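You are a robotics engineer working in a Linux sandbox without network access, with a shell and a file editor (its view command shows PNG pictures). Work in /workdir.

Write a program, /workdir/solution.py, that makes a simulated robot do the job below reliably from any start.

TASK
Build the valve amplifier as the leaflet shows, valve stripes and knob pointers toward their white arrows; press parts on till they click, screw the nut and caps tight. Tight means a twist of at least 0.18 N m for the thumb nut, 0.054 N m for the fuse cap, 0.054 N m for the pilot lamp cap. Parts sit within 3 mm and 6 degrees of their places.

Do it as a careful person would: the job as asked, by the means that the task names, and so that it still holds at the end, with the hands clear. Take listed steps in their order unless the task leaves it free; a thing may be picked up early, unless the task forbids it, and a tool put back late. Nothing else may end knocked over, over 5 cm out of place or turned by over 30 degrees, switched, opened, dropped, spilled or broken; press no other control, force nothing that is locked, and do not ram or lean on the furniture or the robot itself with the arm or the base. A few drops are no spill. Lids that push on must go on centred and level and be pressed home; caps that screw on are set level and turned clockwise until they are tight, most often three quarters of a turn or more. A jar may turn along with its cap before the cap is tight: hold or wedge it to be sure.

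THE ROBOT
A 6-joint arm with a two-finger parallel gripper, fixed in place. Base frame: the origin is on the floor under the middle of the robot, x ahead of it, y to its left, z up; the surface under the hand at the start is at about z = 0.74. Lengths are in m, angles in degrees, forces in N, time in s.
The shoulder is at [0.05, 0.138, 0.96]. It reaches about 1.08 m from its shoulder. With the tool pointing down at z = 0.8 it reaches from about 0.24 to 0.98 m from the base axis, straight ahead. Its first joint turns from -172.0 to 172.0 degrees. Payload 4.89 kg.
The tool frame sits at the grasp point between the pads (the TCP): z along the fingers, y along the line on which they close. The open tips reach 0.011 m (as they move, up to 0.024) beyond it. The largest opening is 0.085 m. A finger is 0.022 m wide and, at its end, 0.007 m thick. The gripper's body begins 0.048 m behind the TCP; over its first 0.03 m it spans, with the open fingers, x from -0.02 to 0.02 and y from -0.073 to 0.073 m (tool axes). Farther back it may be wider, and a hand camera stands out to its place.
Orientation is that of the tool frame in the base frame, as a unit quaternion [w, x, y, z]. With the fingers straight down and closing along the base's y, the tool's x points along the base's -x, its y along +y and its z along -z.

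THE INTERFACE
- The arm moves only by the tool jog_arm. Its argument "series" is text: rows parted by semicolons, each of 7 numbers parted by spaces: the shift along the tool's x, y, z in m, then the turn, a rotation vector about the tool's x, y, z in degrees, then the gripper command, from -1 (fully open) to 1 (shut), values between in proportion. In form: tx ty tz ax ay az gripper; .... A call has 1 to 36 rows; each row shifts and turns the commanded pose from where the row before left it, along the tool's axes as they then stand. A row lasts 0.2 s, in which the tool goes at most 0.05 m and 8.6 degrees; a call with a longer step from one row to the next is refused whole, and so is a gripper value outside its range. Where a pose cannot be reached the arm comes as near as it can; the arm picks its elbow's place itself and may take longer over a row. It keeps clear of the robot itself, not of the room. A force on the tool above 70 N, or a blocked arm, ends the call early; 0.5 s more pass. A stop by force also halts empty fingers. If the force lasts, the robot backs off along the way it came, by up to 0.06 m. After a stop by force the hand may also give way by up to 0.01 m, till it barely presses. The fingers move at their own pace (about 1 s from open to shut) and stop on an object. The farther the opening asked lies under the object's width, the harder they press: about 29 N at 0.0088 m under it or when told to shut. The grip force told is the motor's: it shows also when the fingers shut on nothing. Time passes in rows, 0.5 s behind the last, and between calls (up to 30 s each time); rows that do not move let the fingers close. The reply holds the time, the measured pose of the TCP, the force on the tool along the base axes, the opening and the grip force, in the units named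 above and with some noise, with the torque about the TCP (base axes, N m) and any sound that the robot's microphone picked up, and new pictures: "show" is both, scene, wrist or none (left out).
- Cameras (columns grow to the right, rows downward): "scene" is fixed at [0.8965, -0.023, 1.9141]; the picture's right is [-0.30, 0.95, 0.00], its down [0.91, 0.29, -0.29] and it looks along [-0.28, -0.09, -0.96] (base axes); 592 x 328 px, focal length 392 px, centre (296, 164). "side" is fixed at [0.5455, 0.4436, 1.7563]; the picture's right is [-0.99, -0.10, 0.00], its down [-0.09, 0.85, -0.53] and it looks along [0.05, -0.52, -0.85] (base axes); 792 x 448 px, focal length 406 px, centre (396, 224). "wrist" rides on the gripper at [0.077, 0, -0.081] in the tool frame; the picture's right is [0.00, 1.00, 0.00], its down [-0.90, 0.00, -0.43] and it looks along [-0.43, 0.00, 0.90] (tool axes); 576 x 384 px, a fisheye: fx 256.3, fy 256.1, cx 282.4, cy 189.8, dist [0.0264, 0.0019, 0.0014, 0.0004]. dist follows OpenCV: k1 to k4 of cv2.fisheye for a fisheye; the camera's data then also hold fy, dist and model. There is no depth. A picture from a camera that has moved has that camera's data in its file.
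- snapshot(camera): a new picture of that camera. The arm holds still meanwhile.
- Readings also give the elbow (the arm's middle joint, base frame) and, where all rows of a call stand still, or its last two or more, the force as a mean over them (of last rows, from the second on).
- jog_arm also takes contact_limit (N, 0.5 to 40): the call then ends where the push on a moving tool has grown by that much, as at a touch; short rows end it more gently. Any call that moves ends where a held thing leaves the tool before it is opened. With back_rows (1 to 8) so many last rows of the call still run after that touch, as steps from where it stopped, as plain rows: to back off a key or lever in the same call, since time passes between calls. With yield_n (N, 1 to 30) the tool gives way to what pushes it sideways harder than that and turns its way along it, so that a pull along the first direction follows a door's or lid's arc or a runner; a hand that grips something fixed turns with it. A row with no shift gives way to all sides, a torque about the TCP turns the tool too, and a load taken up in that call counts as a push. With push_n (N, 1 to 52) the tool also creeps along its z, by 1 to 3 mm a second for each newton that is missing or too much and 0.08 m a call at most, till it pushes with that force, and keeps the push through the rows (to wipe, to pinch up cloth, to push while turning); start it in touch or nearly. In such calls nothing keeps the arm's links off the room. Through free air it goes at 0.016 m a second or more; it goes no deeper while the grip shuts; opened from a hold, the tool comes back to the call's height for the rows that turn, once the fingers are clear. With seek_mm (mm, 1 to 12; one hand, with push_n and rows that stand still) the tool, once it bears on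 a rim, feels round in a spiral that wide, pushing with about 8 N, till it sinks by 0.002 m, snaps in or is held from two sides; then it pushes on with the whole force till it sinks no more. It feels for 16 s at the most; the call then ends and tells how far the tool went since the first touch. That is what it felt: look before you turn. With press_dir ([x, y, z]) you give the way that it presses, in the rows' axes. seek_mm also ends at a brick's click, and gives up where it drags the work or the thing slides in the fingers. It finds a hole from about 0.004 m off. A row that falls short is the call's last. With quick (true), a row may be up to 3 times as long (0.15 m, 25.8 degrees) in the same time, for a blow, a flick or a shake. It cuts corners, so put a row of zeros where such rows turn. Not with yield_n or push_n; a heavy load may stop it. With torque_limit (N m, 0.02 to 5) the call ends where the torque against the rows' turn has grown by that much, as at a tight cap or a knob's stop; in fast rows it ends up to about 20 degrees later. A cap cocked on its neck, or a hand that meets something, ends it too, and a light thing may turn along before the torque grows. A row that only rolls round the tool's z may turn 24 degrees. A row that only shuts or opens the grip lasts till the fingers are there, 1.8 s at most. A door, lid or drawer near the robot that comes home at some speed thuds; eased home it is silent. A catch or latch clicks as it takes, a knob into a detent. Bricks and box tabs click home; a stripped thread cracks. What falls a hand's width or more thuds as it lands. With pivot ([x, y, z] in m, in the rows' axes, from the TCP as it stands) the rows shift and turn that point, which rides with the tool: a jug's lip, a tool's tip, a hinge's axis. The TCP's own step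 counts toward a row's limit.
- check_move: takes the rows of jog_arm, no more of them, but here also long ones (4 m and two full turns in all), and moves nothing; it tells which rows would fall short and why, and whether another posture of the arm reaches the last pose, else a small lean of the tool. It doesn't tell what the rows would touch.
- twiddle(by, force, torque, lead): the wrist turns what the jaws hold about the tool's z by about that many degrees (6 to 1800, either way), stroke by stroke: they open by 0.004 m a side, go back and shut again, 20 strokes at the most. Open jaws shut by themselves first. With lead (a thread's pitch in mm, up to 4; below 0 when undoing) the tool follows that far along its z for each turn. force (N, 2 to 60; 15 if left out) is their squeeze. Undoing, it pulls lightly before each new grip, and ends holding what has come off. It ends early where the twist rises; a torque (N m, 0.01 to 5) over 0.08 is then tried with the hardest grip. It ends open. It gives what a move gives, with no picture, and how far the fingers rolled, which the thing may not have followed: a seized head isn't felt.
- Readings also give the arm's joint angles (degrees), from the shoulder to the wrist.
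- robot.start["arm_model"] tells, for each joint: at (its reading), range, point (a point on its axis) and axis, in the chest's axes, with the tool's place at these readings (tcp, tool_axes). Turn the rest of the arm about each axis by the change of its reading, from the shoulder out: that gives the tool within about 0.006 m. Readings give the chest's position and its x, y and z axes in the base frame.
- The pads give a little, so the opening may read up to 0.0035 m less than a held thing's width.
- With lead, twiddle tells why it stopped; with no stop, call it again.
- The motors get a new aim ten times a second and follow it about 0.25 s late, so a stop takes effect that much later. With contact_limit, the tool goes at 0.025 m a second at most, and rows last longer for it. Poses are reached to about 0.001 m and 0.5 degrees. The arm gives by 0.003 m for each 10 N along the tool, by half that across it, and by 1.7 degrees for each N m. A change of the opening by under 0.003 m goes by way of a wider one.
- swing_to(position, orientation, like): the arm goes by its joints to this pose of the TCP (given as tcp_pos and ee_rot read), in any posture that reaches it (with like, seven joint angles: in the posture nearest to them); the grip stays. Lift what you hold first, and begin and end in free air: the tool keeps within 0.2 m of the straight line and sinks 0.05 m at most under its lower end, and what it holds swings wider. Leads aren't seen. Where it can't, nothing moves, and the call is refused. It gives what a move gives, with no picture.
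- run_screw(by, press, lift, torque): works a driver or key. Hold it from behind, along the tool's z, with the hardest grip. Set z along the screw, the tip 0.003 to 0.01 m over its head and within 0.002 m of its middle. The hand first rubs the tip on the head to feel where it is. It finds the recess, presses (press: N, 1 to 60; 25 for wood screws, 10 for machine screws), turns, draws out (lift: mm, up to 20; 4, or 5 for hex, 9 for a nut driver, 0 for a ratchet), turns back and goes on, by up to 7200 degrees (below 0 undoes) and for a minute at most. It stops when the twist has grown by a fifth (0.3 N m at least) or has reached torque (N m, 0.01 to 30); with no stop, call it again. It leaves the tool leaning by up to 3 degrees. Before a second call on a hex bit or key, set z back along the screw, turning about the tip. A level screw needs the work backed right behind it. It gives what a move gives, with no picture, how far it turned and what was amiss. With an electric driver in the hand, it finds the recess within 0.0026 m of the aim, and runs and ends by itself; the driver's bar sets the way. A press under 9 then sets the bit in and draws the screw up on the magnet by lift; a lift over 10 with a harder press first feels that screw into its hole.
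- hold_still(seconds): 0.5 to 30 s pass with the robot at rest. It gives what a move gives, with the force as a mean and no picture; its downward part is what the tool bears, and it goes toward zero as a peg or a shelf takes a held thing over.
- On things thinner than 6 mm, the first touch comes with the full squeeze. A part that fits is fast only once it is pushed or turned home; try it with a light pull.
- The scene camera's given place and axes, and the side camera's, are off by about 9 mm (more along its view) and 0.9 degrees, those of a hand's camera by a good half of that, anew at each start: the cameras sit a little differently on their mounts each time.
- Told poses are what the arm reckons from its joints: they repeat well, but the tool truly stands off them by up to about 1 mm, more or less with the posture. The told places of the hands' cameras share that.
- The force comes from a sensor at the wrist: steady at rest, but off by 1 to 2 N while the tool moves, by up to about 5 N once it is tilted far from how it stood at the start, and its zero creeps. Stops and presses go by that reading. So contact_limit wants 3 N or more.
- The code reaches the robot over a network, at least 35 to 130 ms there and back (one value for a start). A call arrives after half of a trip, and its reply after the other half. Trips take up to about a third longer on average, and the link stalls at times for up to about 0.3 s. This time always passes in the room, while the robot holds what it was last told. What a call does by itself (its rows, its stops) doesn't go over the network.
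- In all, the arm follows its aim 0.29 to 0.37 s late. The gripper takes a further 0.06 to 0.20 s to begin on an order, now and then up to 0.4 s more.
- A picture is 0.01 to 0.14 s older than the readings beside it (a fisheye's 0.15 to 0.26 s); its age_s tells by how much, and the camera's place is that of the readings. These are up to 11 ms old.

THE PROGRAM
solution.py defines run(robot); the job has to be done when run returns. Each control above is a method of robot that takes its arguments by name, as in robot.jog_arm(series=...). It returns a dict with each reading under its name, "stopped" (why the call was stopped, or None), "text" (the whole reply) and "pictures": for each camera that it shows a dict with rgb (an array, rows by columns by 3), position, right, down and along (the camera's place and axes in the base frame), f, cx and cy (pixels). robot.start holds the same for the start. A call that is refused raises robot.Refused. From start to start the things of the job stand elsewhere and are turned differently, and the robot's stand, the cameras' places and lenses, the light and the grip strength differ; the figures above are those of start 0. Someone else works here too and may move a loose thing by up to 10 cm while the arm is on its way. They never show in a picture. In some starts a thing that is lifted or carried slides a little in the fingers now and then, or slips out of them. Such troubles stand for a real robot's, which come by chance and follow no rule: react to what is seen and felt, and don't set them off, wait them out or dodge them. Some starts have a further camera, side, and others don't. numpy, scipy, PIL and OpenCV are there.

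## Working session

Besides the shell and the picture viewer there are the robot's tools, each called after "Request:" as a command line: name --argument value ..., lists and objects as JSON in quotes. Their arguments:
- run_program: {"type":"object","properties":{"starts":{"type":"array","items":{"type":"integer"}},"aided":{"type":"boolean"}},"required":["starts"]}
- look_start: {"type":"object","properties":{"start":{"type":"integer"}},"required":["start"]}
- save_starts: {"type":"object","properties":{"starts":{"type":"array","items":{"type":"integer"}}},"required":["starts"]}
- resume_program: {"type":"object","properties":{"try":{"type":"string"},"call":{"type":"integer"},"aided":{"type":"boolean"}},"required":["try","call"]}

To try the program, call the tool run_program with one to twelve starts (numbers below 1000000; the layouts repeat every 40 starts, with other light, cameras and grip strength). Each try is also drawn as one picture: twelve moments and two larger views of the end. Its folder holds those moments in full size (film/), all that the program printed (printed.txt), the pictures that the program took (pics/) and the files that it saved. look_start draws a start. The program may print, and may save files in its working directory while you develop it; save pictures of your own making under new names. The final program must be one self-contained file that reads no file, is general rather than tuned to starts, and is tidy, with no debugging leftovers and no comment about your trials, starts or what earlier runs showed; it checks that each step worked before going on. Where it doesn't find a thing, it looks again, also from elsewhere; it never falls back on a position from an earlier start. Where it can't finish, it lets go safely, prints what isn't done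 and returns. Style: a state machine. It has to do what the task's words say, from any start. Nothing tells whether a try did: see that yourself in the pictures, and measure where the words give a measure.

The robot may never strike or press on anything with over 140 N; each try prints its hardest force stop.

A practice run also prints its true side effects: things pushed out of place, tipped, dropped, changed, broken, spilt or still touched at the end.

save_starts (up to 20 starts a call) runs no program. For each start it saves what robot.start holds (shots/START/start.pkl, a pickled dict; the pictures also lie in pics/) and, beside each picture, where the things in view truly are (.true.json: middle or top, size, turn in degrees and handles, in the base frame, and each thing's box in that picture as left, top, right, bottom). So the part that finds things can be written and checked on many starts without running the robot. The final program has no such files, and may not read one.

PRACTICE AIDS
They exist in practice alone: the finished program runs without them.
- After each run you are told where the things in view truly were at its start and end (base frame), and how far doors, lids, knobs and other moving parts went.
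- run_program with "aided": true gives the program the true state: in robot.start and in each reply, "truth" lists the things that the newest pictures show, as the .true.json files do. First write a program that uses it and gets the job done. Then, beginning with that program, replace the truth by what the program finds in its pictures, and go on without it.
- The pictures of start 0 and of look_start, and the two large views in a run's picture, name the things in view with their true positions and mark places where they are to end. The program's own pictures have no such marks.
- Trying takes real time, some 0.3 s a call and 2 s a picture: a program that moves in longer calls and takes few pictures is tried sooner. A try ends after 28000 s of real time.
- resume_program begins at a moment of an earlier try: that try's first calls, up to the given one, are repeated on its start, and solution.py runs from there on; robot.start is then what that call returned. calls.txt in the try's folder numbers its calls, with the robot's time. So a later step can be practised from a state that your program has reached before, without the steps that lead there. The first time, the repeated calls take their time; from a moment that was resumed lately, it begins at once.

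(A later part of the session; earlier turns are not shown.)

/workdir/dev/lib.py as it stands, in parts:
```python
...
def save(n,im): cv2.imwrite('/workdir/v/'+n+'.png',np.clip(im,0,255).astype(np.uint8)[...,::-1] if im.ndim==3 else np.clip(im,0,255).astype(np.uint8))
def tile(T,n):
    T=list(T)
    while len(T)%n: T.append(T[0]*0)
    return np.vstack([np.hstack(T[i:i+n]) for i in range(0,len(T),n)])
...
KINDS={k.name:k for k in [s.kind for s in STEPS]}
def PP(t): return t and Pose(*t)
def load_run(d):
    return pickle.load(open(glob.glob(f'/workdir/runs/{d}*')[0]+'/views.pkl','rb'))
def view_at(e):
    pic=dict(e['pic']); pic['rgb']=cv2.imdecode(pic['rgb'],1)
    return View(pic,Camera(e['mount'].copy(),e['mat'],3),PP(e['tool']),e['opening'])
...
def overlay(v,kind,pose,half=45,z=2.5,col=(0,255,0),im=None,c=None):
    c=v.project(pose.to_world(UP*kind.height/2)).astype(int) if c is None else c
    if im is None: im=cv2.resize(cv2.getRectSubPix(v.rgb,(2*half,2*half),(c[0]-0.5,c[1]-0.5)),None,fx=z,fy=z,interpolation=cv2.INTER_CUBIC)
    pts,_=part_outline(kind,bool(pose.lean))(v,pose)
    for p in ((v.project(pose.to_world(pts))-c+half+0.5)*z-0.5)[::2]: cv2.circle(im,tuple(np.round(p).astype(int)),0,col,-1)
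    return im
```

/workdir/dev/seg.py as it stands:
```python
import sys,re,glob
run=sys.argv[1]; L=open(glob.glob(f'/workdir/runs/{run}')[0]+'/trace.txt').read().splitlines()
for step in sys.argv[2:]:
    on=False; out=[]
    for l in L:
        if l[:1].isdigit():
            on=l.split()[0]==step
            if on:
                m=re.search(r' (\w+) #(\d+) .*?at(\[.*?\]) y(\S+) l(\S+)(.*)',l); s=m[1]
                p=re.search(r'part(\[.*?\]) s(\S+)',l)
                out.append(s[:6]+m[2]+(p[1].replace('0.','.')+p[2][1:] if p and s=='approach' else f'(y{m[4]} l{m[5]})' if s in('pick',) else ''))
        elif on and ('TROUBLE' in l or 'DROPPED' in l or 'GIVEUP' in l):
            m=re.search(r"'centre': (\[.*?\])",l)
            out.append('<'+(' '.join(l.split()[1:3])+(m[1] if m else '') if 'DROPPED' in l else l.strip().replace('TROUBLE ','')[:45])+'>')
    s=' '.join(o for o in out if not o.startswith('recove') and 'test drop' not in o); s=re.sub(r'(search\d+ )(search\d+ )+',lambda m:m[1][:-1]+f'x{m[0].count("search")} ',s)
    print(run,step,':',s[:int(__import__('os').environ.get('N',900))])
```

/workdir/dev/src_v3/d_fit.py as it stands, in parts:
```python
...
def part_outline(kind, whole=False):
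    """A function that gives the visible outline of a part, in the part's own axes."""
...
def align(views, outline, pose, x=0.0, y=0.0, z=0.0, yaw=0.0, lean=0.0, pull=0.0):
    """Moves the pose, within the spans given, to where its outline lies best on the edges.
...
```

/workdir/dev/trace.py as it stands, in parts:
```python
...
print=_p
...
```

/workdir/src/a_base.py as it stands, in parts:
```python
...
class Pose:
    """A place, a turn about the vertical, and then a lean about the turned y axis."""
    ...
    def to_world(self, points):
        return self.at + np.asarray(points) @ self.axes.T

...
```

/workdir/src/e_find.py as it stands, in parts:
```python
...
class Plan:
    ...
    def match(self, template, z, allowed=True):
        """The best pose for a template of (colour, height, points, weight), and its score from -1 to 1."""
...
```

Request:
run_program --starts '[0,9,10,11,14,15,16,17]' --aided true

```text
start 0: the program ran to its end; ended at 1327 s after 485 calls; force stops 0; side effects: none; picture: runs/023_start0/film.png
truly, at the start (base frame, m): amplifier chassis middle [0.706, -0.184, 0.793], turned -91.0 degrees; ring transformer middle [0.738, -0.429, 0.755], turned -68.0 degrees; clamping washer middle [0.543, 0.208, 0.773], turned -110.0 degrees; rectifier valve middle [0.565, 0.268, 0.802], turned -90.0 degrees; power valve middle [0.607, 0.184, 0.794], turned -125.0 degrees; power valve middle [0.629, 0.245, 0.794], turned -80.0 degrees; small valve middle [0.563, 0.064, 0.783], turned -135.0 degrees; small valve middle [0.499, 0.087, 0.783], turned -100.0 degrees; valve shield middle [0.541, -0.337, 0.772], turned 13.0 degrees; valve shield middle [0.694, -0.592, 0.772], turned -158.0 degrees; can capacitor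 middle [0.758, -0.608, 0.765], turned 66.0 degrees; can capacitor middle [0.837, -0.485, 0.765], turned -8.0 degrees; red knob middle [0.551, -0.537, 0.75], turned 139.0 degrees; cream knob middle [0.885, -0.644, 0.75], turned -81.0 degrees; cream knob middle [0.443, -0.564, 0.75], turned 98.0 degrees; black knob middle [0.631, -0.61, 0.75], turned -25.0 degrees
truly, at the end (base frame, m): amplifier chassis middle [0.705, -0.184, 0.793], turned -91.0 degrees; ring transformer middle [0.764, -0.071, 0.812], turned -172.0 degrees; clamping washer middle [0.764, -0.07, 0.828], turned -137.0 degrees; rectifier valve middle [0.771, -0.15, 0.84], turned -90.0 degrees; power valve middle [0.77, -0.225, 0.832], turned -90.0 degrees; power valve middle [0.769, -0.3, 0.832], turned -91.0 degrees; small valve middle [0.701, -0.308, 0.821], turned -89.0 degrees; small valve middle [0.702, -0.24, 0.821], turned -90.0 degrees; valve shield middle [0.702, -0.24, 0.829], turned 13.0 degrees; valve shield middle [0.701, -0.308, 0.829], turned -128.0 degrees; can capacitor middle [0.703, -0.176, 0.821], turned 54.0 degrees; can capacitor middle [0.701, -0.116, 0.821], turned 113.0 degrees; red knob middle [0.637, -0.128, 0.81], turned -90.0 degrees; cream knob middle [0.636, -0.248, 0.81], turned -91.0 degrees; cream knob middle [0.637, -0.188, 0.81], turned -90.0 degrees; black knob middle [0.635, -0.308, 0.81], turned -88.0 degrees
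left 0 [] 0pick:the fingers did not close on the transformer; 9set_down; 11set_down; 12set_down; 12aim:the part has slipped out of the fingers; 12search; 13aim:the rectifier valve does not show well in the fingers*2; 13set_down*3

start 9: the program ran to its end; ended at 1185 s after 399 calls; force stops 0; side effects: none; picture: runs/023_start9/film.png
truly, at the start (base frame, m): amplifier chassis middle [0.534, -0.23, 0.793], turned -167.0 degrees; ring transformer middle [0.339, -0.479, 0.755], turned -97.0 degrees; clamping washer middle [0.554, 0.083, 0.773], turned -83.0 degrees; fuse middle [0.562, 0.019, 0.768], turned -83.0 degrees; rectifier valve middle [0.547, 0.146, 0.802], turned -63.0 degrees; power valve middle [0.622, 0.091, 0.794], turned -98.0 degrees; power valve middle [0.614, 0.154, 0.794], turned -53.0 degrees; small valve middle [0.637, -0.037, 0.783], turned -108.0 degrees; small valve middle [0.569, -0.045, 0.783], turned -73.0 degrees; valve shield middle [0.721, -0.477, 0.772], turned 79.0 degrees; valve shield middle [0.408, -0.65, 0.772], turned 20.0 degrees; can capacitor middle [0.644, -0.402, 0.765], turned 75.0 degrees; can capacitor middle [0.517, -0.441, 0.765], turned -43.0 degrees; red knob middle [0.428, -0.512, 0.75], turned 156.0 degrees; cream knob middle [0.534, -0.549, 0.75], turned -167.0 degrees; cream knob middle [0.56, -0.617, 0.75], turned -149.0 degrees
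truly, at the end (base frame, m): amplifier chassis middle [0.533, -0.229, 0.793], turned -168.0 degrees; ring transformer middle [0.659, -0.26, 0.812], turned -98.0 degrees; clamping washer middle [0.658, -0.26, 0.828], turned -81.0 degrees; fuse middle [0.657, -0.187, 0.814], turned -99.0 degrees; rectifier valve middle [0.581, -0.286, 0.84], turned -169.0 degrees; power valve middle [0.508, -0.302, 0.832], turned -168.0 degrees; power valve middle [0.435, -0.318, 0.832], turned -167.0 degrees; small valve middle [0.411, -0.253, 0.821], turned -167.0 degrees; small valve middle [0.478, -0.239, 0.821], turned -168.0 degrees; valve shield middle [0.411, -0.253, 0.829], turned 79.0 degrees; valve shield middle [0.478, -0.239, 0.829], turned 49.0 degrees; can capacitor middle [0.54, -0.225, 0.821], turned 60.0 degrees; can capacitor middle [0.599, -0.21, 0.821], turned 17.0 degrees; red knob middle [0.572, -0.151, 0.81], turned -167.0 degrees; cream knob middle [0.514, -0.163, 0.81], turned -167.0 degrees; cream knob middle [0.455, -0.176, 0.81], turned -167.0 degrees
left 0 [] 5set_down; 6set_down

start 10: the program ran to its end; ended at 1273 s after 440 calls; force stops 0; side effects: none; picture: runs/023_start10/film.png
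truly, at the start (base frame, m): amplifier chassis middle [0.663, -0.172, 0.793], turned 10.0 degrees; ring transformer middle [0.873, -0.544, 0.755], turned -89.0 degrees; clamping washer middle [0.701, 0.131, 0.773], turned -92.0 degrees; fuse middle [0.699, 0.067, 0.768], turned -92.0 degrees; rectifier valve middle [0.703, 0.194, 0.802], turned -72.0 degrees; power valve middle [0.769, 0.129, 0.794], turned -107.0 degrees; power valve middle [0.771, 0.193, 0.794], turned -62.0 degrees; small valve middle [0.766, 0.001, 0.783], turned -117.0 degrees; small valve middle [0.698, 0.003, 0.783], turned -82.0 degrees; valve shield middle [0.83, -0.339, 0.772], turned -167.0 degrees; valve shield middle [0.63, -0.49, 0.772], turned 46.0 degrees; can capacitor middle [0.793, -0.477, 0.765], turned -94.0 degrees; can capacitor middle [0.685, -0.614, 0.765], turned -150.0 degrees; red knob middle [0.824, -0.738, 0.75], turned 99.0 degrees; cream knob middle [0.693, -0.721, 0.75], turned -75.0 degrees; cream knob middle [0.794, -0.417, 0.75], turned 135.0 degrees
truly, at the end (base frame, m): amplifier chassis middle [0.663, -0.171, 0.793], turned 10.0 degrees; ring transformer middle [0.54, -0.135, 0.812], turned -119.0 degrees; clamping washer middle [0.54, -0.135, 0.828], turned -60.0 degrees; fuse middle [0.537, -0.209, 0.814], turned -107.0 degrees; rectifier valve middle [0.617, -0.113, 0.84], turned 9.0 degrees; power valve middle [0.69, -0.099, 0.832], turned 10.0 degrees; power valve middle [0.764, -0.086, 0.832], turned 11.0 degrees; small valve middle [0.785, -0.151, 0.821], turned 10.0 degrees; small valve middle [0.718, -0.163, 0.821], turned 10.0 degrees; valve shield middle [0.785, -0.151, 0.829], turned 163.0 degrees; valve shield middle [0.718, -0.163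, 0.829], turned 46.0 degrees; can capacitor middle [0.655, -0.175, 0.821], turned -121.0 degrees; can capacitor middle [0.597, -0.187, 0.821], turned -136.0 degrees; red knob middle [0.621, -0.248, 0.81], turned 9.0 degrees; cream knob middle [0.739, -0.227, 0.81], turned 9.0 degrees; cream knob middle [0.68, -0.237, 0.81], turned 10.0 degrees
left 0 [] 0set_down; 5set_down; 7set_down; 9set_down; 12set_down

start 11: the program ran to its end; ended at 1388 s after 478 calls; force stops 0; side effects: none; picture: runs/023_start11/film.png
truly, at the start (base frame, m): amplifier chassis middle [0.678, -0.185, 0.793], turned -89.0 degrees; ring transformer middle [0.643, -0.401, 0.755], turned -90.0 degrees; clamping washer middle [0.51, 0.168, 0.773], turned -66.0 degrees; fuse middle [0.536, 0.109, 0.768], turned -66.0 degrees; rectifier valve middle [0.484, 0.227, 0.802], turned -46.0 degrees; power valve middle [0.572, 0.195, 0.794], turned -81.0 degrees; power valve middle [0.547, 0.254, 0.794], turned -36.0 degrees; small valve middle [0.624, 0.078, 0.783], turned -91.0 degrees; small valve middle [0.561, 0.051, 0.783], turned -56.0 degrees; valve shield middle [0.382, -0.587, 0.772], turned 167.0 degrees; valve shield middle [0.831, -0.684, 0.772], turned -92.0 degrees; can capacitor middle [0.54, -0.435, 0.765], turned -76.0 degrees; can capacitor middle [0.721, -0.562, 0.765], turned 77.0 degrees; red knob middle [0.503, -0.504, 0.75], turned -29.0 degrees; cream knob middle [0.49, -0.052, 0.75], turned -116.0 degrees; cream knob middle [0.848, -0.549, 0.75], turned 85.0 degrees
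truly, at the end (base frame, m): amplifier chassis middle [0.677, -0.185, 0.793], turned -88.0 degrees; ring transformer middle [0.732, -0.068, 0.812], turned 166.0 degrees; clamping washer middle [0.731, -0.068, 0.828], turned -54.0 degrees; fuse middle [0.659, -0.055, 0.814], turned -81.0 degrees; rectifier valve middle [0.742, -0.148, 0.84], turned -88.0 degrees; power valve middle [0.746, -0.298, 0.832], turned -88.0 degrees; power valve middle [0.744, -0.223, 0.832], turned -87.0 degrees; small valve middle [0.678, -0.309, 0.821], turned -88.0 degrees; small valve middle [0.676, -0.241, 0.821], turned -88.0 degrees; valve shield middle [0.676, -0.241, 0.829], turned 167.0 degrees; valve shield middle [0.831, -0.684, 0.772], turned -92.0 degrees; can capacitor middle [0.671, -0.117, 0.821], turned 59.0 degrees; can capacitor middle [0.675, -0.177, 0.821], turned 62.0 degrees; red knob middle [0.607, -0.132, 0.81], turned -87.0 degrees; cream knob middle [0.609, -0.192, 0.81], turned -88.0 degrees; cream knob middle [0.611, -0.252, 0.81], turned -88.0 degrees
left 1 [] 9set_down; 9aim:the cream knob does not show well in the fingers; 10pick:the fingers did not close on the black knob; 19search*41; 19approach:there is no room to grip the shield

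start 14: the program ran to its end; ended at 427 s after 153 calls; force stops 0; side effects: none; picture: runs/023_start14/film.png
truly, at the start (base frame, m): amplifier chassis middle [0.689, -0.078, 0.793], turned -82.0 degrees; ring transformer middle [0.664, -0.331, 0.755], turned -88.0 degrees; clamping washer middle [0.717, 0.284, 0.773], turned -78.0 degrees; fuse middle [0.729, 0.221, 0.768], turned -78.0 degrees; rectifier valve middle [0.704, 0.347, 0.802], turned -58.0 degrees; power valve middle [0.783, 0.298, 0.794], turned -93.0 degrees; power valve middle [0.77, 0.361, 0.794], turned -48.0 degrees; small valve middle [0.809, 0.172, 0.783], turned -103.0 degrees; small valve middle [0.742, 0.159, 0.783], turned -68.0 degrees; valve shield middle [0.59, -0.526, 0.772], turned 82.0 degrees; valve shield middle [0.522, -0.263, 0.772], turned -101.0 degrees; can capacitor middle [0.837, -0.482, 0.765], turned 110.0 degrees; can capacitor middle [0.607, -0.401, 0.765], turned -11.0 degrees; red knob middle [0.716, -0.585, 0.75], turned -94.0 degrees; cream knob middle [0.736, -0.301, 0.75], turned 174.0 degrees; cream knob middle [0.735, -0.42, 0.75], turned -91.0 degrees
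truly, at the end (base frame, m): amplifier chassis middle [0.689, -0.078, 0.793], turned -82.0 degrees; ring transformer middle [0.729, 0.044, 0.812], turned -178.0 degrees; clamping washer middle [0.729, 0.044, 0.828], turned -136.0 degrees; fuse middle [0.729, 0.221, 0.768], turned -78.0 degrees; rectifier valve middle [0.704, 0.347, 0.802], turned -58.0 degrees; power valve middle [0.783, 0.298, 0.794], turned -93.0 degrees; power valve middle [0.77, 0.361, 0.794], turned -48.0 degrees; small valve middle [0.809, 0.172, 0.783], turned -103.0 degrees; small valve middle [0.742, 0.159, 0.783], turned -68.0 degrees; valve shield middle [0.59, -0.526, 0.772], turned 82.0 degrees; valve shield middle [0.522, -0.263, 0.772], turned -101.0 degrees; can capacitor middle [0.837, -0.482, 0.765], turned 110.0 degrees; can capacitor middle [0.607, -0.401, 0.765], turned -11.0 degrees; red knob middle [0.716, -0.585, 0.75], turned -94.0 degrees; cream knob middle [0.736, -0.301, 0.75], turned 174.0 degrees; cream knob middle [0.735, -0.42, 0.75], turned -91.0 degrees
left 18 [] 2approach:there is no room to grip the thumb nut*11; 2search*37

start 15: the program ran to its end; ended at 1241 s after 406 calls; force stops 0; side effects: none; picture: runs/023_start15/film.png
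truly, at the start (base frame, m): amplifier chassis middle [0.626, -0.154, 0.793], turned 10.0 degrees; ring transformer middle [0.768, -0.38, 0.755], turned -35.0 degrees; clamping washer middle [0.6, 0.167, 0.773], turned -58.0 degrees; rectifier valve middle [0.567, 0.221, 0.802], turned -38.0 degrees; power valve middle [0.658, 0.202, 0.794], turned -73.0 degrees; power valve middle [0.624, 0.257, 0.794], turned -28.0 degrees; small valve middle [0.726, 0.094, 0.783], turned -83.0 degrees; small valve middle [0.668, 0.058, 0.783], turned -48.0 degrees; valve shield middle [0.783, -0.53, 0.772], turned 86.0 degrees; valve shield middle [0.636, -0.631, 0.772], turned -95.0 degrees; can capacitor middle [0.626, -0.475, 0.765], turned 33.0 degrees; can capacitor middle [0.446, -0.386, 0.765], turned -105.0 degrees; red knob middle [0.609, -0.389, 0.75], turned -104.0 degrees; cream knob middle [0.684, -0.46, 0.75], turned -73.0 degrees; cream knob middle [0.452, -0.458, 0.75], turned 83.0 degrees; black knob middle [0.702, -0.653, 0.75], turned 39.0 degrees
truly, at the end (base frame, m): amplifier chassis middle [0.626, -0.154, 0.793], turned 10.0 degrees; ring transformer middle [0.503, -0.116, 0.812], turned -50.0 degrees; clamping washer middle [0.502, -0.116, 0.828], turned -56.0 degrees; rectifier valve middle [0.58, -0.095, 0.84], turned 9.0 degrees; power valve middle [0.727, -0.069, 0.832], turned 11.0 degrees; power valve middle [0.654, -0.082, 0.832], turned 11.0 degrees; small valve middle [0.748, -0.135, 0.821], turned 10.0 degrees; small valve middle [0.681, -0.146, 0.821], turned 9.0 degrees; valve shield middle [0.748, -0.135, 0.829], turned 85.0 degrees; valve shield middle [0.681, -0.146, 0.829], turned -66.0 degrees; can capacitor middle [0.618,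 -0.157, 0.821], turned 3.0 degrees; can capacitor middle [0.559, -0.17, 0.821], turned -121.0 degrees; red knob middle [0.583, -0.231, 0.81], turned 11.0 degrees; cream knob middle [0.701, -0.21, 0.81], turned 11.0 degrees; cream knob middle [0.642, -0.22, 0.81], turned 10.0 degrees; black knob middle [0.761, -0.199, 0.81], turned 10.0 degrees
left 0 [] 5set_down; 10set_down

start 16: the program ran to its end; ended at 1167 s after 391 calls; force stops 0; side effects: none; picture: runs/023_start16/film.png
truly, at the start (base frame, m): amplifier chassis middle [0.681, -0.115, 0.793], turned -91.0 degrees; ring transformer middle [0.464, -0.173, 0.755], turned -153.0 degrees; clamping washer middle [0.611, 0.249, 0.773], turned -81.0 degrees; fuse middle [0.621, 0.186, 0.768], turned -81.0 degrees; rectifier valve middle [0.601, 0.312, 0.802], turned -61.0 degrees; power valve middle [0.679, 0.259, 0.794], turned -96.0 degrees; power valve middle [0.669, 0.323, 0.794], turned -51.0 degrees; small valve middle [0.699, 0.133, 0.783], turned -106.0 degrees; small valve middle [0.631, 0.122, 0.783], turned -71.0 degrees; valve shield middle [0.664, -0.624, 0.772], turned -91.0 degrees; valve shield middle [0.629, -0.334, 0.772], turned 107.0 degrees; can capacitor middle [0.62, -0.566, 0.765], turned -3.0 degrees; can capacitor middle [0.697, -0.423, 0.765], turned 14.0 degrees; red knob middle [0.557, -0.56, 0.75], turned 16.0 degrees; cream knob middle [0.729, -0.325, 0.75], turned 47.0 degrees; cream knob middle [0.562, -0.488, 0.75], turned 141.0 degrees
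truly, at the end (base frame, m): amplifier chassis middle [0.68, -0.115, 0.793], turned -91.0 degrees; ring transformer middle [0.74, -0.001, 0.812], turned 101.0 degrees; clamping washer middle [0.741, -0.001, 0.828], turned -139.0 degrees; fuse middle [0.669, 0.015, 0.814], turned -96.0 degrees; rectifier valve middle [0.747, -0.081, 0.84], turned -92.0 degrees; power valve middle [0.746, -0.156, 0.832], turned -91.0 degrees; power valve middle [0.744, -0.231, 0.832], turned -91.0 degrees; small valve middle [0.676, -0.239, 0.821], turned -91.0 degrees; small valve middle [0.677, -0.171, 0.821], turned -91.0 degrees; valve shield middle [0.676, -0.239, 0.829], turned -60.0 degrees; valve shield middle [0.677, -0.171, 0.829], turned 107.0 degrees; can capacitor middle [0.679, -0.107, 0.821], turned -19.0 degrees; can capacitor middle [0.678, -0.047, 0.821], turned 14.0 degrees; red knob middle [0.614, -0.058, 0.81], turned -92.0 degrees; cream knob middle [0.611, -0.178, 0.81], turned -89.0 degrees; cream knob middle [0.612, -0.118, 0.81], turned -91.0 degrees
left 0 [] 19set_down

start 17: the program ran to its end; ended at 1156 s after 405 calls; force stops 0; side effects: none; picture: runs/023_start17/film.png
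truly, at the start (base frame, m): amplifier chassis middle [0.509, -0.117, 0.793], turned 0.0 degrees; ring transformer middle [0.568, -0.571, 0.755], turned 125.0 degrees; clamping washer middle [0.463, 0.191, 0.773], turned -98.0 degrees; fuse middle [0.454, 0.128, 0.768], turned -98.0 degrees; rectifier valve middle [0.472, 0.255, 0.802], turned -78.0 degrees; power valve middle [0.53, 0.182, 0.794], turned -113.0 degrees; power valve middle [0.539, 0.245, 0.794], turned -68.0 degrees; small valve middle [0.512, 0.055, 0.783], turned -123.0 degrees; small valve middle [0.445, 0.065, 0.783], turned -88.0 degrees; valve shield middle [0.486, -0.306, 0.772], turned -159.0 degrees; valve shield middle [0.724, -0.405, 0.772], turned -79.0 degrees; can capacitor middle [0.688, -0.689, 0.765], turned -112.0 degrees; can capacitor middle [0.656, -0.269, 0.765], turned 80.0 degrees; red knob middle [0.517, -0.372, 0.75], turned -34.0 degrees; cream knob middle [0.578, -0.314, 0.75], turned 51.0 degrees; cream knob middle [0.79, -0.48, 0.75], turned -13.0 degrees
truly, at the end (base frame, m): amplifier chassis middle [0.508, -0.117, 0.793], turned 0.0 degrees; ring transformer middle [0.393, -0.059, 0.812], turned 125.0 degrees; clamping washer middle [0.393, -0.059, 0.828], turned -147.0 degrees; rectifier valve middle [0.473, -0.051, 0.84], turned 0.0 degrees; power valve middle [0.548, -0.05, 0.832], turned 0.0 degrees; power valve middle [0.623, -0.05, 0.832], turned 0.0 degrees; small valve middle [0.632, -0.118, 0.821], turned 0.0 degrees; small valve middle [0.564, -0.118, 0.821], turned 0.0 degrees; valve shield middle [0.564, -0.118, 0.829], turned 171.0 degrees; valve shield middle [0.632, -0.118, 0.829], turned 179.0 degrees; can capacitor middle [0.5, -0.119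, 0.821], turned -82.0 degrees; can capacitor middle [0.44, -0.121, 0.821], turned 80.0 degrees; red knob middle [0.453, -0.185, 0.81], turned 0.0 degrees; cream knob middle [0.513, -0.185, 0.81], turned 0.0 degrees; cream knob middle [0.573, -0.184, 0.81], turned 0.0 degrees; black knob middle [0.633, -0.184, 0.81], turned 0.0 degrees
left 0 [] 5pick:the fingers did not close on the lamp cap; 12set_down
```

```bash
cd /workdir; python3 dev/seg.py 023_start14 2; python3 dev/seg.py 023_start11 9 19;  python3 dev/seg.py 023_start0 12 13; cat dev/vs.py dev/t8.py | head -50; cat > /tmp/c.py <<'EOF'
import cv2,numpy as np,glob
ims=[cv2.imread(sorted(glob.glob(f'shots/{s}/**/*scene*.png',recursive=True))[0]) for s in (11,14)]
ims=[cv2.resize(i,(888,492)) for i in ims]
cv2.imwrite('v/a.png',np.vstack(ims))
EOF
python3 /tmp/c.py
```

```text
023_start14 2 : approa62[.886 -.589 .740].44 <there is no room to grip the thumb nut> search64 approa66[.888 -.592 .740].57 <there is no room to grip the thumb nut> search68x2 approa70[.888 -.591 .740].51 <there is no room to grip the thumb nut> search72 approa74[.888 -.589 .740].50 <there is no room to grip the thumb nut> search76 approa78[.887 -.591 .740].53 <there is no room to grip the thumb nut> search80x13 approa106[.888 -.590 .740].39 <there is no room to grip the thumb nut> search108 approa110[.888 -.591 .740].59 <there is no room to grip the thumb nut> search112x2 approa114[.887 -.596 .752].34 <there is no room to grip the thumb nut> search116 approa118[.888 -.591 .740].48 <there is no room to grip the thumb nut> search120 approa122[.888 -.591 .740].53 <there is no room to grip the thumb nut> search124x14 approa152[.888 -.591 .740].58 <there is no room to grip the thumb nut> finish152
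023_start11 9 : approa175[.847 -.547 .740].51 pick177(y-167 l22) set_do183 approa190[.455 -.490 .740].58 pick192(y-172 l0) aim198 <the cream knob does not show well in the fing> aim200 insert202 press206 releas207 check209
023_start11 19 : approa385[.832 -.685 .740].74 search387 approa389[.831 -.685 .740].73 search391x6 approa401[.831 -.685 .740].57 search403 approa405[.831 -.685 .740].66 search407 approa409[.510 -.677 .740].43 search411 approa413[.831 -.685 .740].53 search415x13 approa441[.678 -.307 .853].34 search443x10 approa461[.854 -.029 .760].25 <there is no room to grip the shield> search463x8 finish477
023_start0 12 : approa270[.760 -.606 .740].53 pick272(y-160 l12) set_do277 approa282[.610 -.485 .740].60 pick284(y-165 l0) aim290 <the part has slipped out of the fingers> search292 approa294[.627 -.413 .740].68 pick296(y-26 l0) aim301 insert303 press305 releas306 check308
023_start0 13 : approa309[.564 .269 .747].00 pick311(y-31 l0) aim317 <the rectifier valve does not show well in the> aim319 <the rectifier valve does not show well in the> set_do321 approa326[.750 .065 .740].00 approa328[.751 .064 .755].42 pick330(y22 l0) set_do336 approa342[.665 .025 .755].50 pick344(y-112 l-45) set_do350 approa357[.695 .100 .740].44 pick359(y-112 l-0) aim365 insert367 press372 releas373 check375
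exec(open('/workdir/dev/lib.py').read())
T=[]
for spec in sys.argv[1:]:
    run,ns=spec.split(':'); R=load_run(run)
    for n in ns.split(','):
        e=min(R,key=lambda e:abs(e['n']-int(n))); v=view_at(e); im=v.rgb.copy()
        for name,p,pl in e['parts']:
            if pl!='hand': cv2.circle(im,tuple(v.project(PP(p).to_world(UP*KINDS[name].height/2)).astype(int)),2,(0,255,0),-1)
        im=im[10:300,90:470].copy(); cv2.putText(im,f"{run[-2:]} {e['n']} {e['state']} {e['part'] and e['part'][0]}",(2,14),0,0.5,(255,255,0),1); T.append(im)
save('a',tile(T,min(len(T),4)))
exec(open('/workdir/dev/lib.py').read())
def why(W,tool,opening,without=None):
    j=posture(tool)
    if j is None: return 'no posture'
    hand=tool.to_world(hand_points(round(opening,3))); g=W.gap(hand,without); i=g.argmin(); p=hand[i][None]
    l=W.gap(j.spheres[:,:3])-j.spheres[:,3]-0.008
    return f'roll{j.roll:.0f} el{j.elbow:.0f} wr{j.wrist:.0f} low{(hand[:,2].min()-TABLE)*1e3:.0f} hand {g[i]*1e3:.1f} at{np.round(hand_points(round(opening,3))[i]*1e3)} wall{W.wall_gap(p)[0]*1e3:.0f} furn{W.furniture_gap(p)[0]*1e3:.0f} links {l.min()*1e3:.0f} #{l.argmin()}'
```

View /workdir/v/a.png

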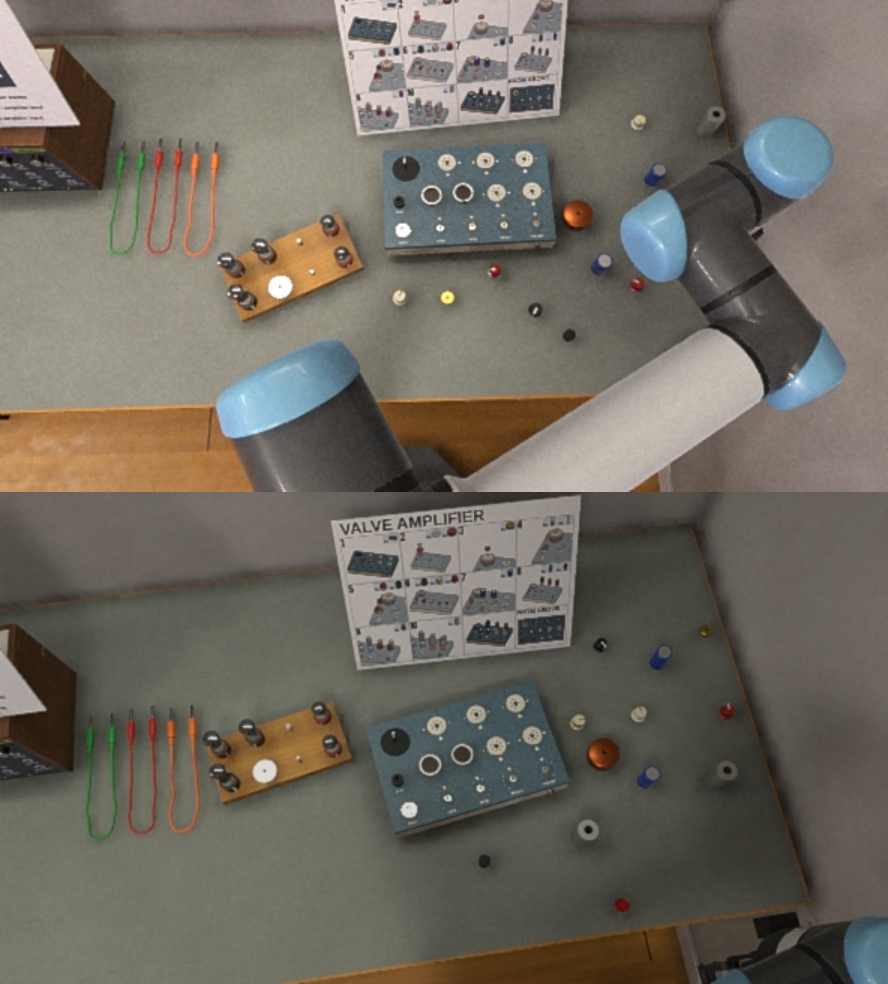

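```bash
cd /workdir; python3 dev/vs.py 023_start11:387,391,405,200 023_start0:292,319,321,328; grep -A12 "^19 shield approach #385" runs/023_start11/trace.txt | cut -c1-200; grep -B8 -A14 "^13 rectifier valve aim #317" runs/023_start0/trace.txt | cut -c1-160; grep -A6 "^9 cream knob aim #198" runs/023_start11/trace.txt | cut -c1-160
```

```text
19 shield approach #385 t1110 r995 at[0.677 -0.240 0.897] y14 l-0 w49.0 part[0.832 -0.685 0.740] s0.74
19 shield search #387 t1118 r1001 at[0.828 -0.676 0.843] y-65 l-38 w55.8
19 shield approach #389 t1123 r1004 at[0.723 -0.595 0.991] y-40 l-11 w85.3 part[0.831 -0.685 0.740] s0.73
19 shield search #391 t1129 r1008 at[0.828 -0.676 0.842] y-65 l-38 w55.1
19 shield search #393 t1136 r1012 at[0.850 -0.074 0.989] y46 l-22 w85.3
19 shield search #395 t1142 r1016 at[0.792 0.418 0.991] y-22 l-22 w85.3
19 shield search #397 t1146 r1019 at[0.886 0.342 0.990] y21 l-11 w85.3
19 shield search #397 t1146 r1019 at[0.886 0.342 0.990] y21 l-11 w85.3
19 shield search #399 t1152 r1022 at[0.836 -0.404 0.989] y-75 l-22 w85.3
19 shield approach #401 t1156 r1025 at[0.593 -0.541 0.990] y-43 l-11 w85.3 part[0.831 -0.685 0.740] s0.57
19 shield search #403 t1162 r1030 at[0.827 -0.676 0.843] y-65 l-38 w55.1
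19 shield approach #405 t1168 r1034 at[0.759 -0.470 0.990] y14 l-11 w85.3 part[0.831 -0.685 0.740] s0.66
19 shield search #407 t1176 r1040 at[0.827 -0.676 0.843] y-64 l-38 w55.1
      check d[0.0 0.0 0.0] yaw0.0 lean0.0 s0.70
13 rectifier valve approach #309 t943 r806 at[0.703 -0.176 0.886] y-41 l-1 w38.8 part[0.564 0.269 0.747] s1.00
      inspect_racked d[0.3 0.7 0.0] yaw0.0 lean0.0 s0.70
      inspect_racked d[0.4 -0.3 0.0] yaw0.0 lean0.0 s0.65
      mark -149.1 c0.47
13 rectifier valve pick #311 t950 r811 at[0.565 0.269 0.893] y-31 l0 w56.8 part[0.565 0.268 0.747] s1.00
      settle n3 e[0.5 0.3 -0.0] 0.1 -0.1
      down 56.8 went[-0.4 0.1 -56.4]
13 rectifier valve aim #317 t961 r817 at[0.565 0.268 0.865] y-11 l0 w40.1 h-19.7 held[0.1 -0.0 -88.2]
      measure_held d[-0.3 -0.5 0.0] yaw0.0 lean0.0 s0.24
      measure_held d[-16.5 0.0 1.8] yaw0.0 lean8.9 s0.34
      mark 132.5 c-0.00
   TROUBLE the rectifier valve does not show well in the fingers
13 rectifier valve recover #319 t968 r824 at[0.771 -0.150 0.913] y-11 l-0 w40.1 h28.3 held[0.1 -0.0 -88.2]
13 rectifier valve aim #319 t968 r824 at[0.771 -0.150 0.913] y-11 l-0 w40.1 h28.3 held[0.1 -0.0 -88.2]
      measure_held d[-0.1 -0.5 0.0] yaw0.0 lean0.0 s0.24
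      measure_held d[14.9 -0.0 1.1] yaw0.0 lean-7.9 s0.32
      mark 174.8 c1.14
   TROUBLE the rectifier valve does not show well in the fingers
13 rectifier valve recover #321 t971 r827 at[0.771 -0.149 0.911] y-11 l-0 w40.1 h26.3 held[0.1 -0.0 -88.2]
13 rectifier valve set_down #321 t971 r827 at[0.771 -0.149 0.911] y-11 l-0 w40.1 h26.3 held[0.1 -0.0 -88.2]
      settle n1 e[0.2 -0.2 0.0] -0.1 -0.1
      #324 jog F[-1.4 -0.1 0.7] w40.1 h-57.6 row 16: touch 
9 cream knob aim #198 t709 r655 at[0.455 -0.490 0.800] y-172 l-0 w21.8 h-26.8 held[0.1 0.0 -30.7]
      measure_held d[-0.1 -0.4 0.0] yaw0.0 lean0.0 s0.27
      measure_held d[0.1 0.0 -1.3] yaw0.0 lean5.6 s0.34
      mark -13.4 c0.57
   TROUBLE the cream knob does not show well in the fingers
9 cream knob recover #200 t718 r663 at[0.611 -0.253 0.857] y15 l-0 w21.8 h30.2 held[0.1 0.0 -30.7]
9 cream knob aim #200 t718 r663 at[0.611 -0.253 0.857] y15 l-0 w21.8 h30.2 held[0.1 0.0 -30.7]
```

View /workdir/v/a.png

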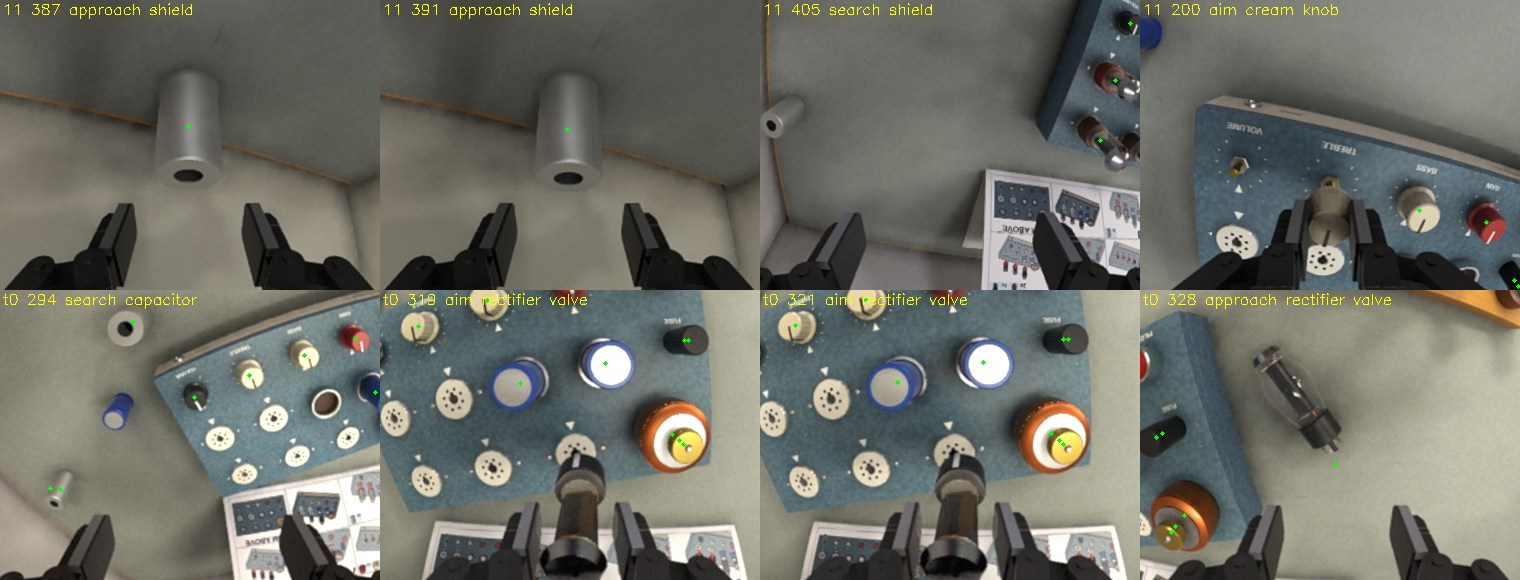

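```bash
cd /workdir; cat > dev/stat.py <<'EOF'
import glob,re,sys,collections,numpy as np
S=collections.defaultdict(list)
for f in [g for p in sys.argv[1:] for g in glob.glob(f'/workdir/runs/{p}*/trace.txt')]:
    kind=state=None; k=0
    for l in open(f):
        m=re.match(r'(\d+) (.*?) ?(\w+) #',l)
        if m: kind,state=m[2],m[3]; k=0; continue
        m=re.match(r'\s+(measure_held|check|inspect_racked) d\[(.*?)\] yaw(\S+) lean(\S+) s(\S+)',l)
        if m:
            k+=1
            if state=='aim' and k==1: S[kind,'aim'].append(float(m[5])); s0=float(m[5])
            elif state=='aim': S[kind,'gain'].append(float(m[5])-s0)
            elif state=='insert': S[kind,'ins'].append(float(m[5]))
            elif state=='check': S[kind,'check'].append(float(m[5]))
for kind in dict.fromkeys(k for k,_ in S):
    print(f'{kind:16}',' | '.join(f"{w} "+' '.join(f'{x:.2f}'[1:] for x in (np.sort(S[kind,w])[::-1] if w=='gain' else np.sort(S[kind,w]))[:4])+f' m{np.median(S[kind,w]):.2f}' for w in('aim','gain','ins','check') if S[kind,w]))
EOF
python3 dev/stat.py 021 023
cat > /tmp/c.py <<'EOF'
exec(open('/workdir/dev/lib.py').read())
T=[]
for run,n in (('023_start0',319),('023_start11',200),('023_start9',None),('023_start15',None)):
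    R=load_run(run); e=min(R,key=lambda e:abs(e['n']-n)) if n else [e for e in R if e['state']=='aim' and e['step']==13][0]
    v=view_at(e); k=KINDS[e['part'][0]]; h=PP(e['held']); t=v.tool
    p=Pose(t.to_world(h.at),t.yaw,t.lean+h.lean); p,s=align([v],part_outline(k),p,x=0.002,y=0.001,pull=0.03); print(s)
    T.append(overlay(v,k,p,half=70,z=2.6))
save('a',tile(T,4))
EOF
python3 /tmp/c.py
```

```text
transformer      aim .50 .51 .53 .53 m0.58 | gain .20 .16 .13 .12 m0.10 | check .63 .64 .64 .65 m0.66
washer           aim .53 .56 .57 .59 m0.69 | gain .11 .09 .08 .06 m0.03 | check .80 .81 .81 .83 m0.86
thumb nut        aim .64 .66 .67 .69 m0.77 | gain .05 .05 .05 .04 m0.02 | check .42 .44 .46 .49 m0.50
bulb             check .58 .60 .65 .69 m0.72
fuse             check .38 .39 .45 .45 m0.47
lamp cap         aim .53 .55 .55 .55 m0.57 | gain .11 .11 .09 .08 m0.07 | check .57 .60 .61 .62 m0.63
fuse cap         aim .54 .63 .65 .65 m0.66 | gain .05 .03 .03 .02 m0.01 | check .59 .60 .61 .62 m0.63
red knob         aim .37 .45 .48 .48 m0.56 | gain .11 .07 .06 .06 m0.06 | ins .42 .51 .58 .60 m0.61 | check .58 .61 .61 .62 m0.62
cream knob       aim .27 .30 .32 .33 m0.45 | gain .12 .10 .09 .09 m0.05 | ins .44 .44 .47 .51 m0.59 | check .62 .65 .65 .66 m0.69
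black knob       aim .48 .48 .51 .52 m0.53 | gain .09 .08 .07 .03 m0.03 | ins .47 .50 .51 .51 m0.56 | check .50 .50 .53 .53 m0.54
capacitor        aim .62 .68 .68 .69 m0.71 | gain .11 .03 .03 .02 m0.01 | check .54 .57 .57 .59 m0.65
rectifier valve  aim .24 .24 .49 .50 m0.54 | gain .10 .08 .02 .02 m0.01 | ins .44 .48 .50 .52 m0.53 | check .42 .44 .44 .45 m0.46
power valve      aim .48 .49 .50 .50 m0.53 | gain .05 .05 .04 .04 m0.03 | ins .41 .42 .42 .42 m0.47 | check .43 .45 .46 .46 m0.48
small valve      aim .45 .50 .50 .51 m0.54 | gain .07 .06 .04 .04 m0.03 | ins .42 .44 .45 .45 m0.49 | check .45 .48 .50 .50 m0.52
shield           aim .64 .68 .70 .72 m0.78 | gain .03 .01 .01 .01 m0.00 | check .63 .65 .69 .69 m0.77
0.23699555836989322
0.27354353687388994
0.5290842183915642
0.5664983400626284
```

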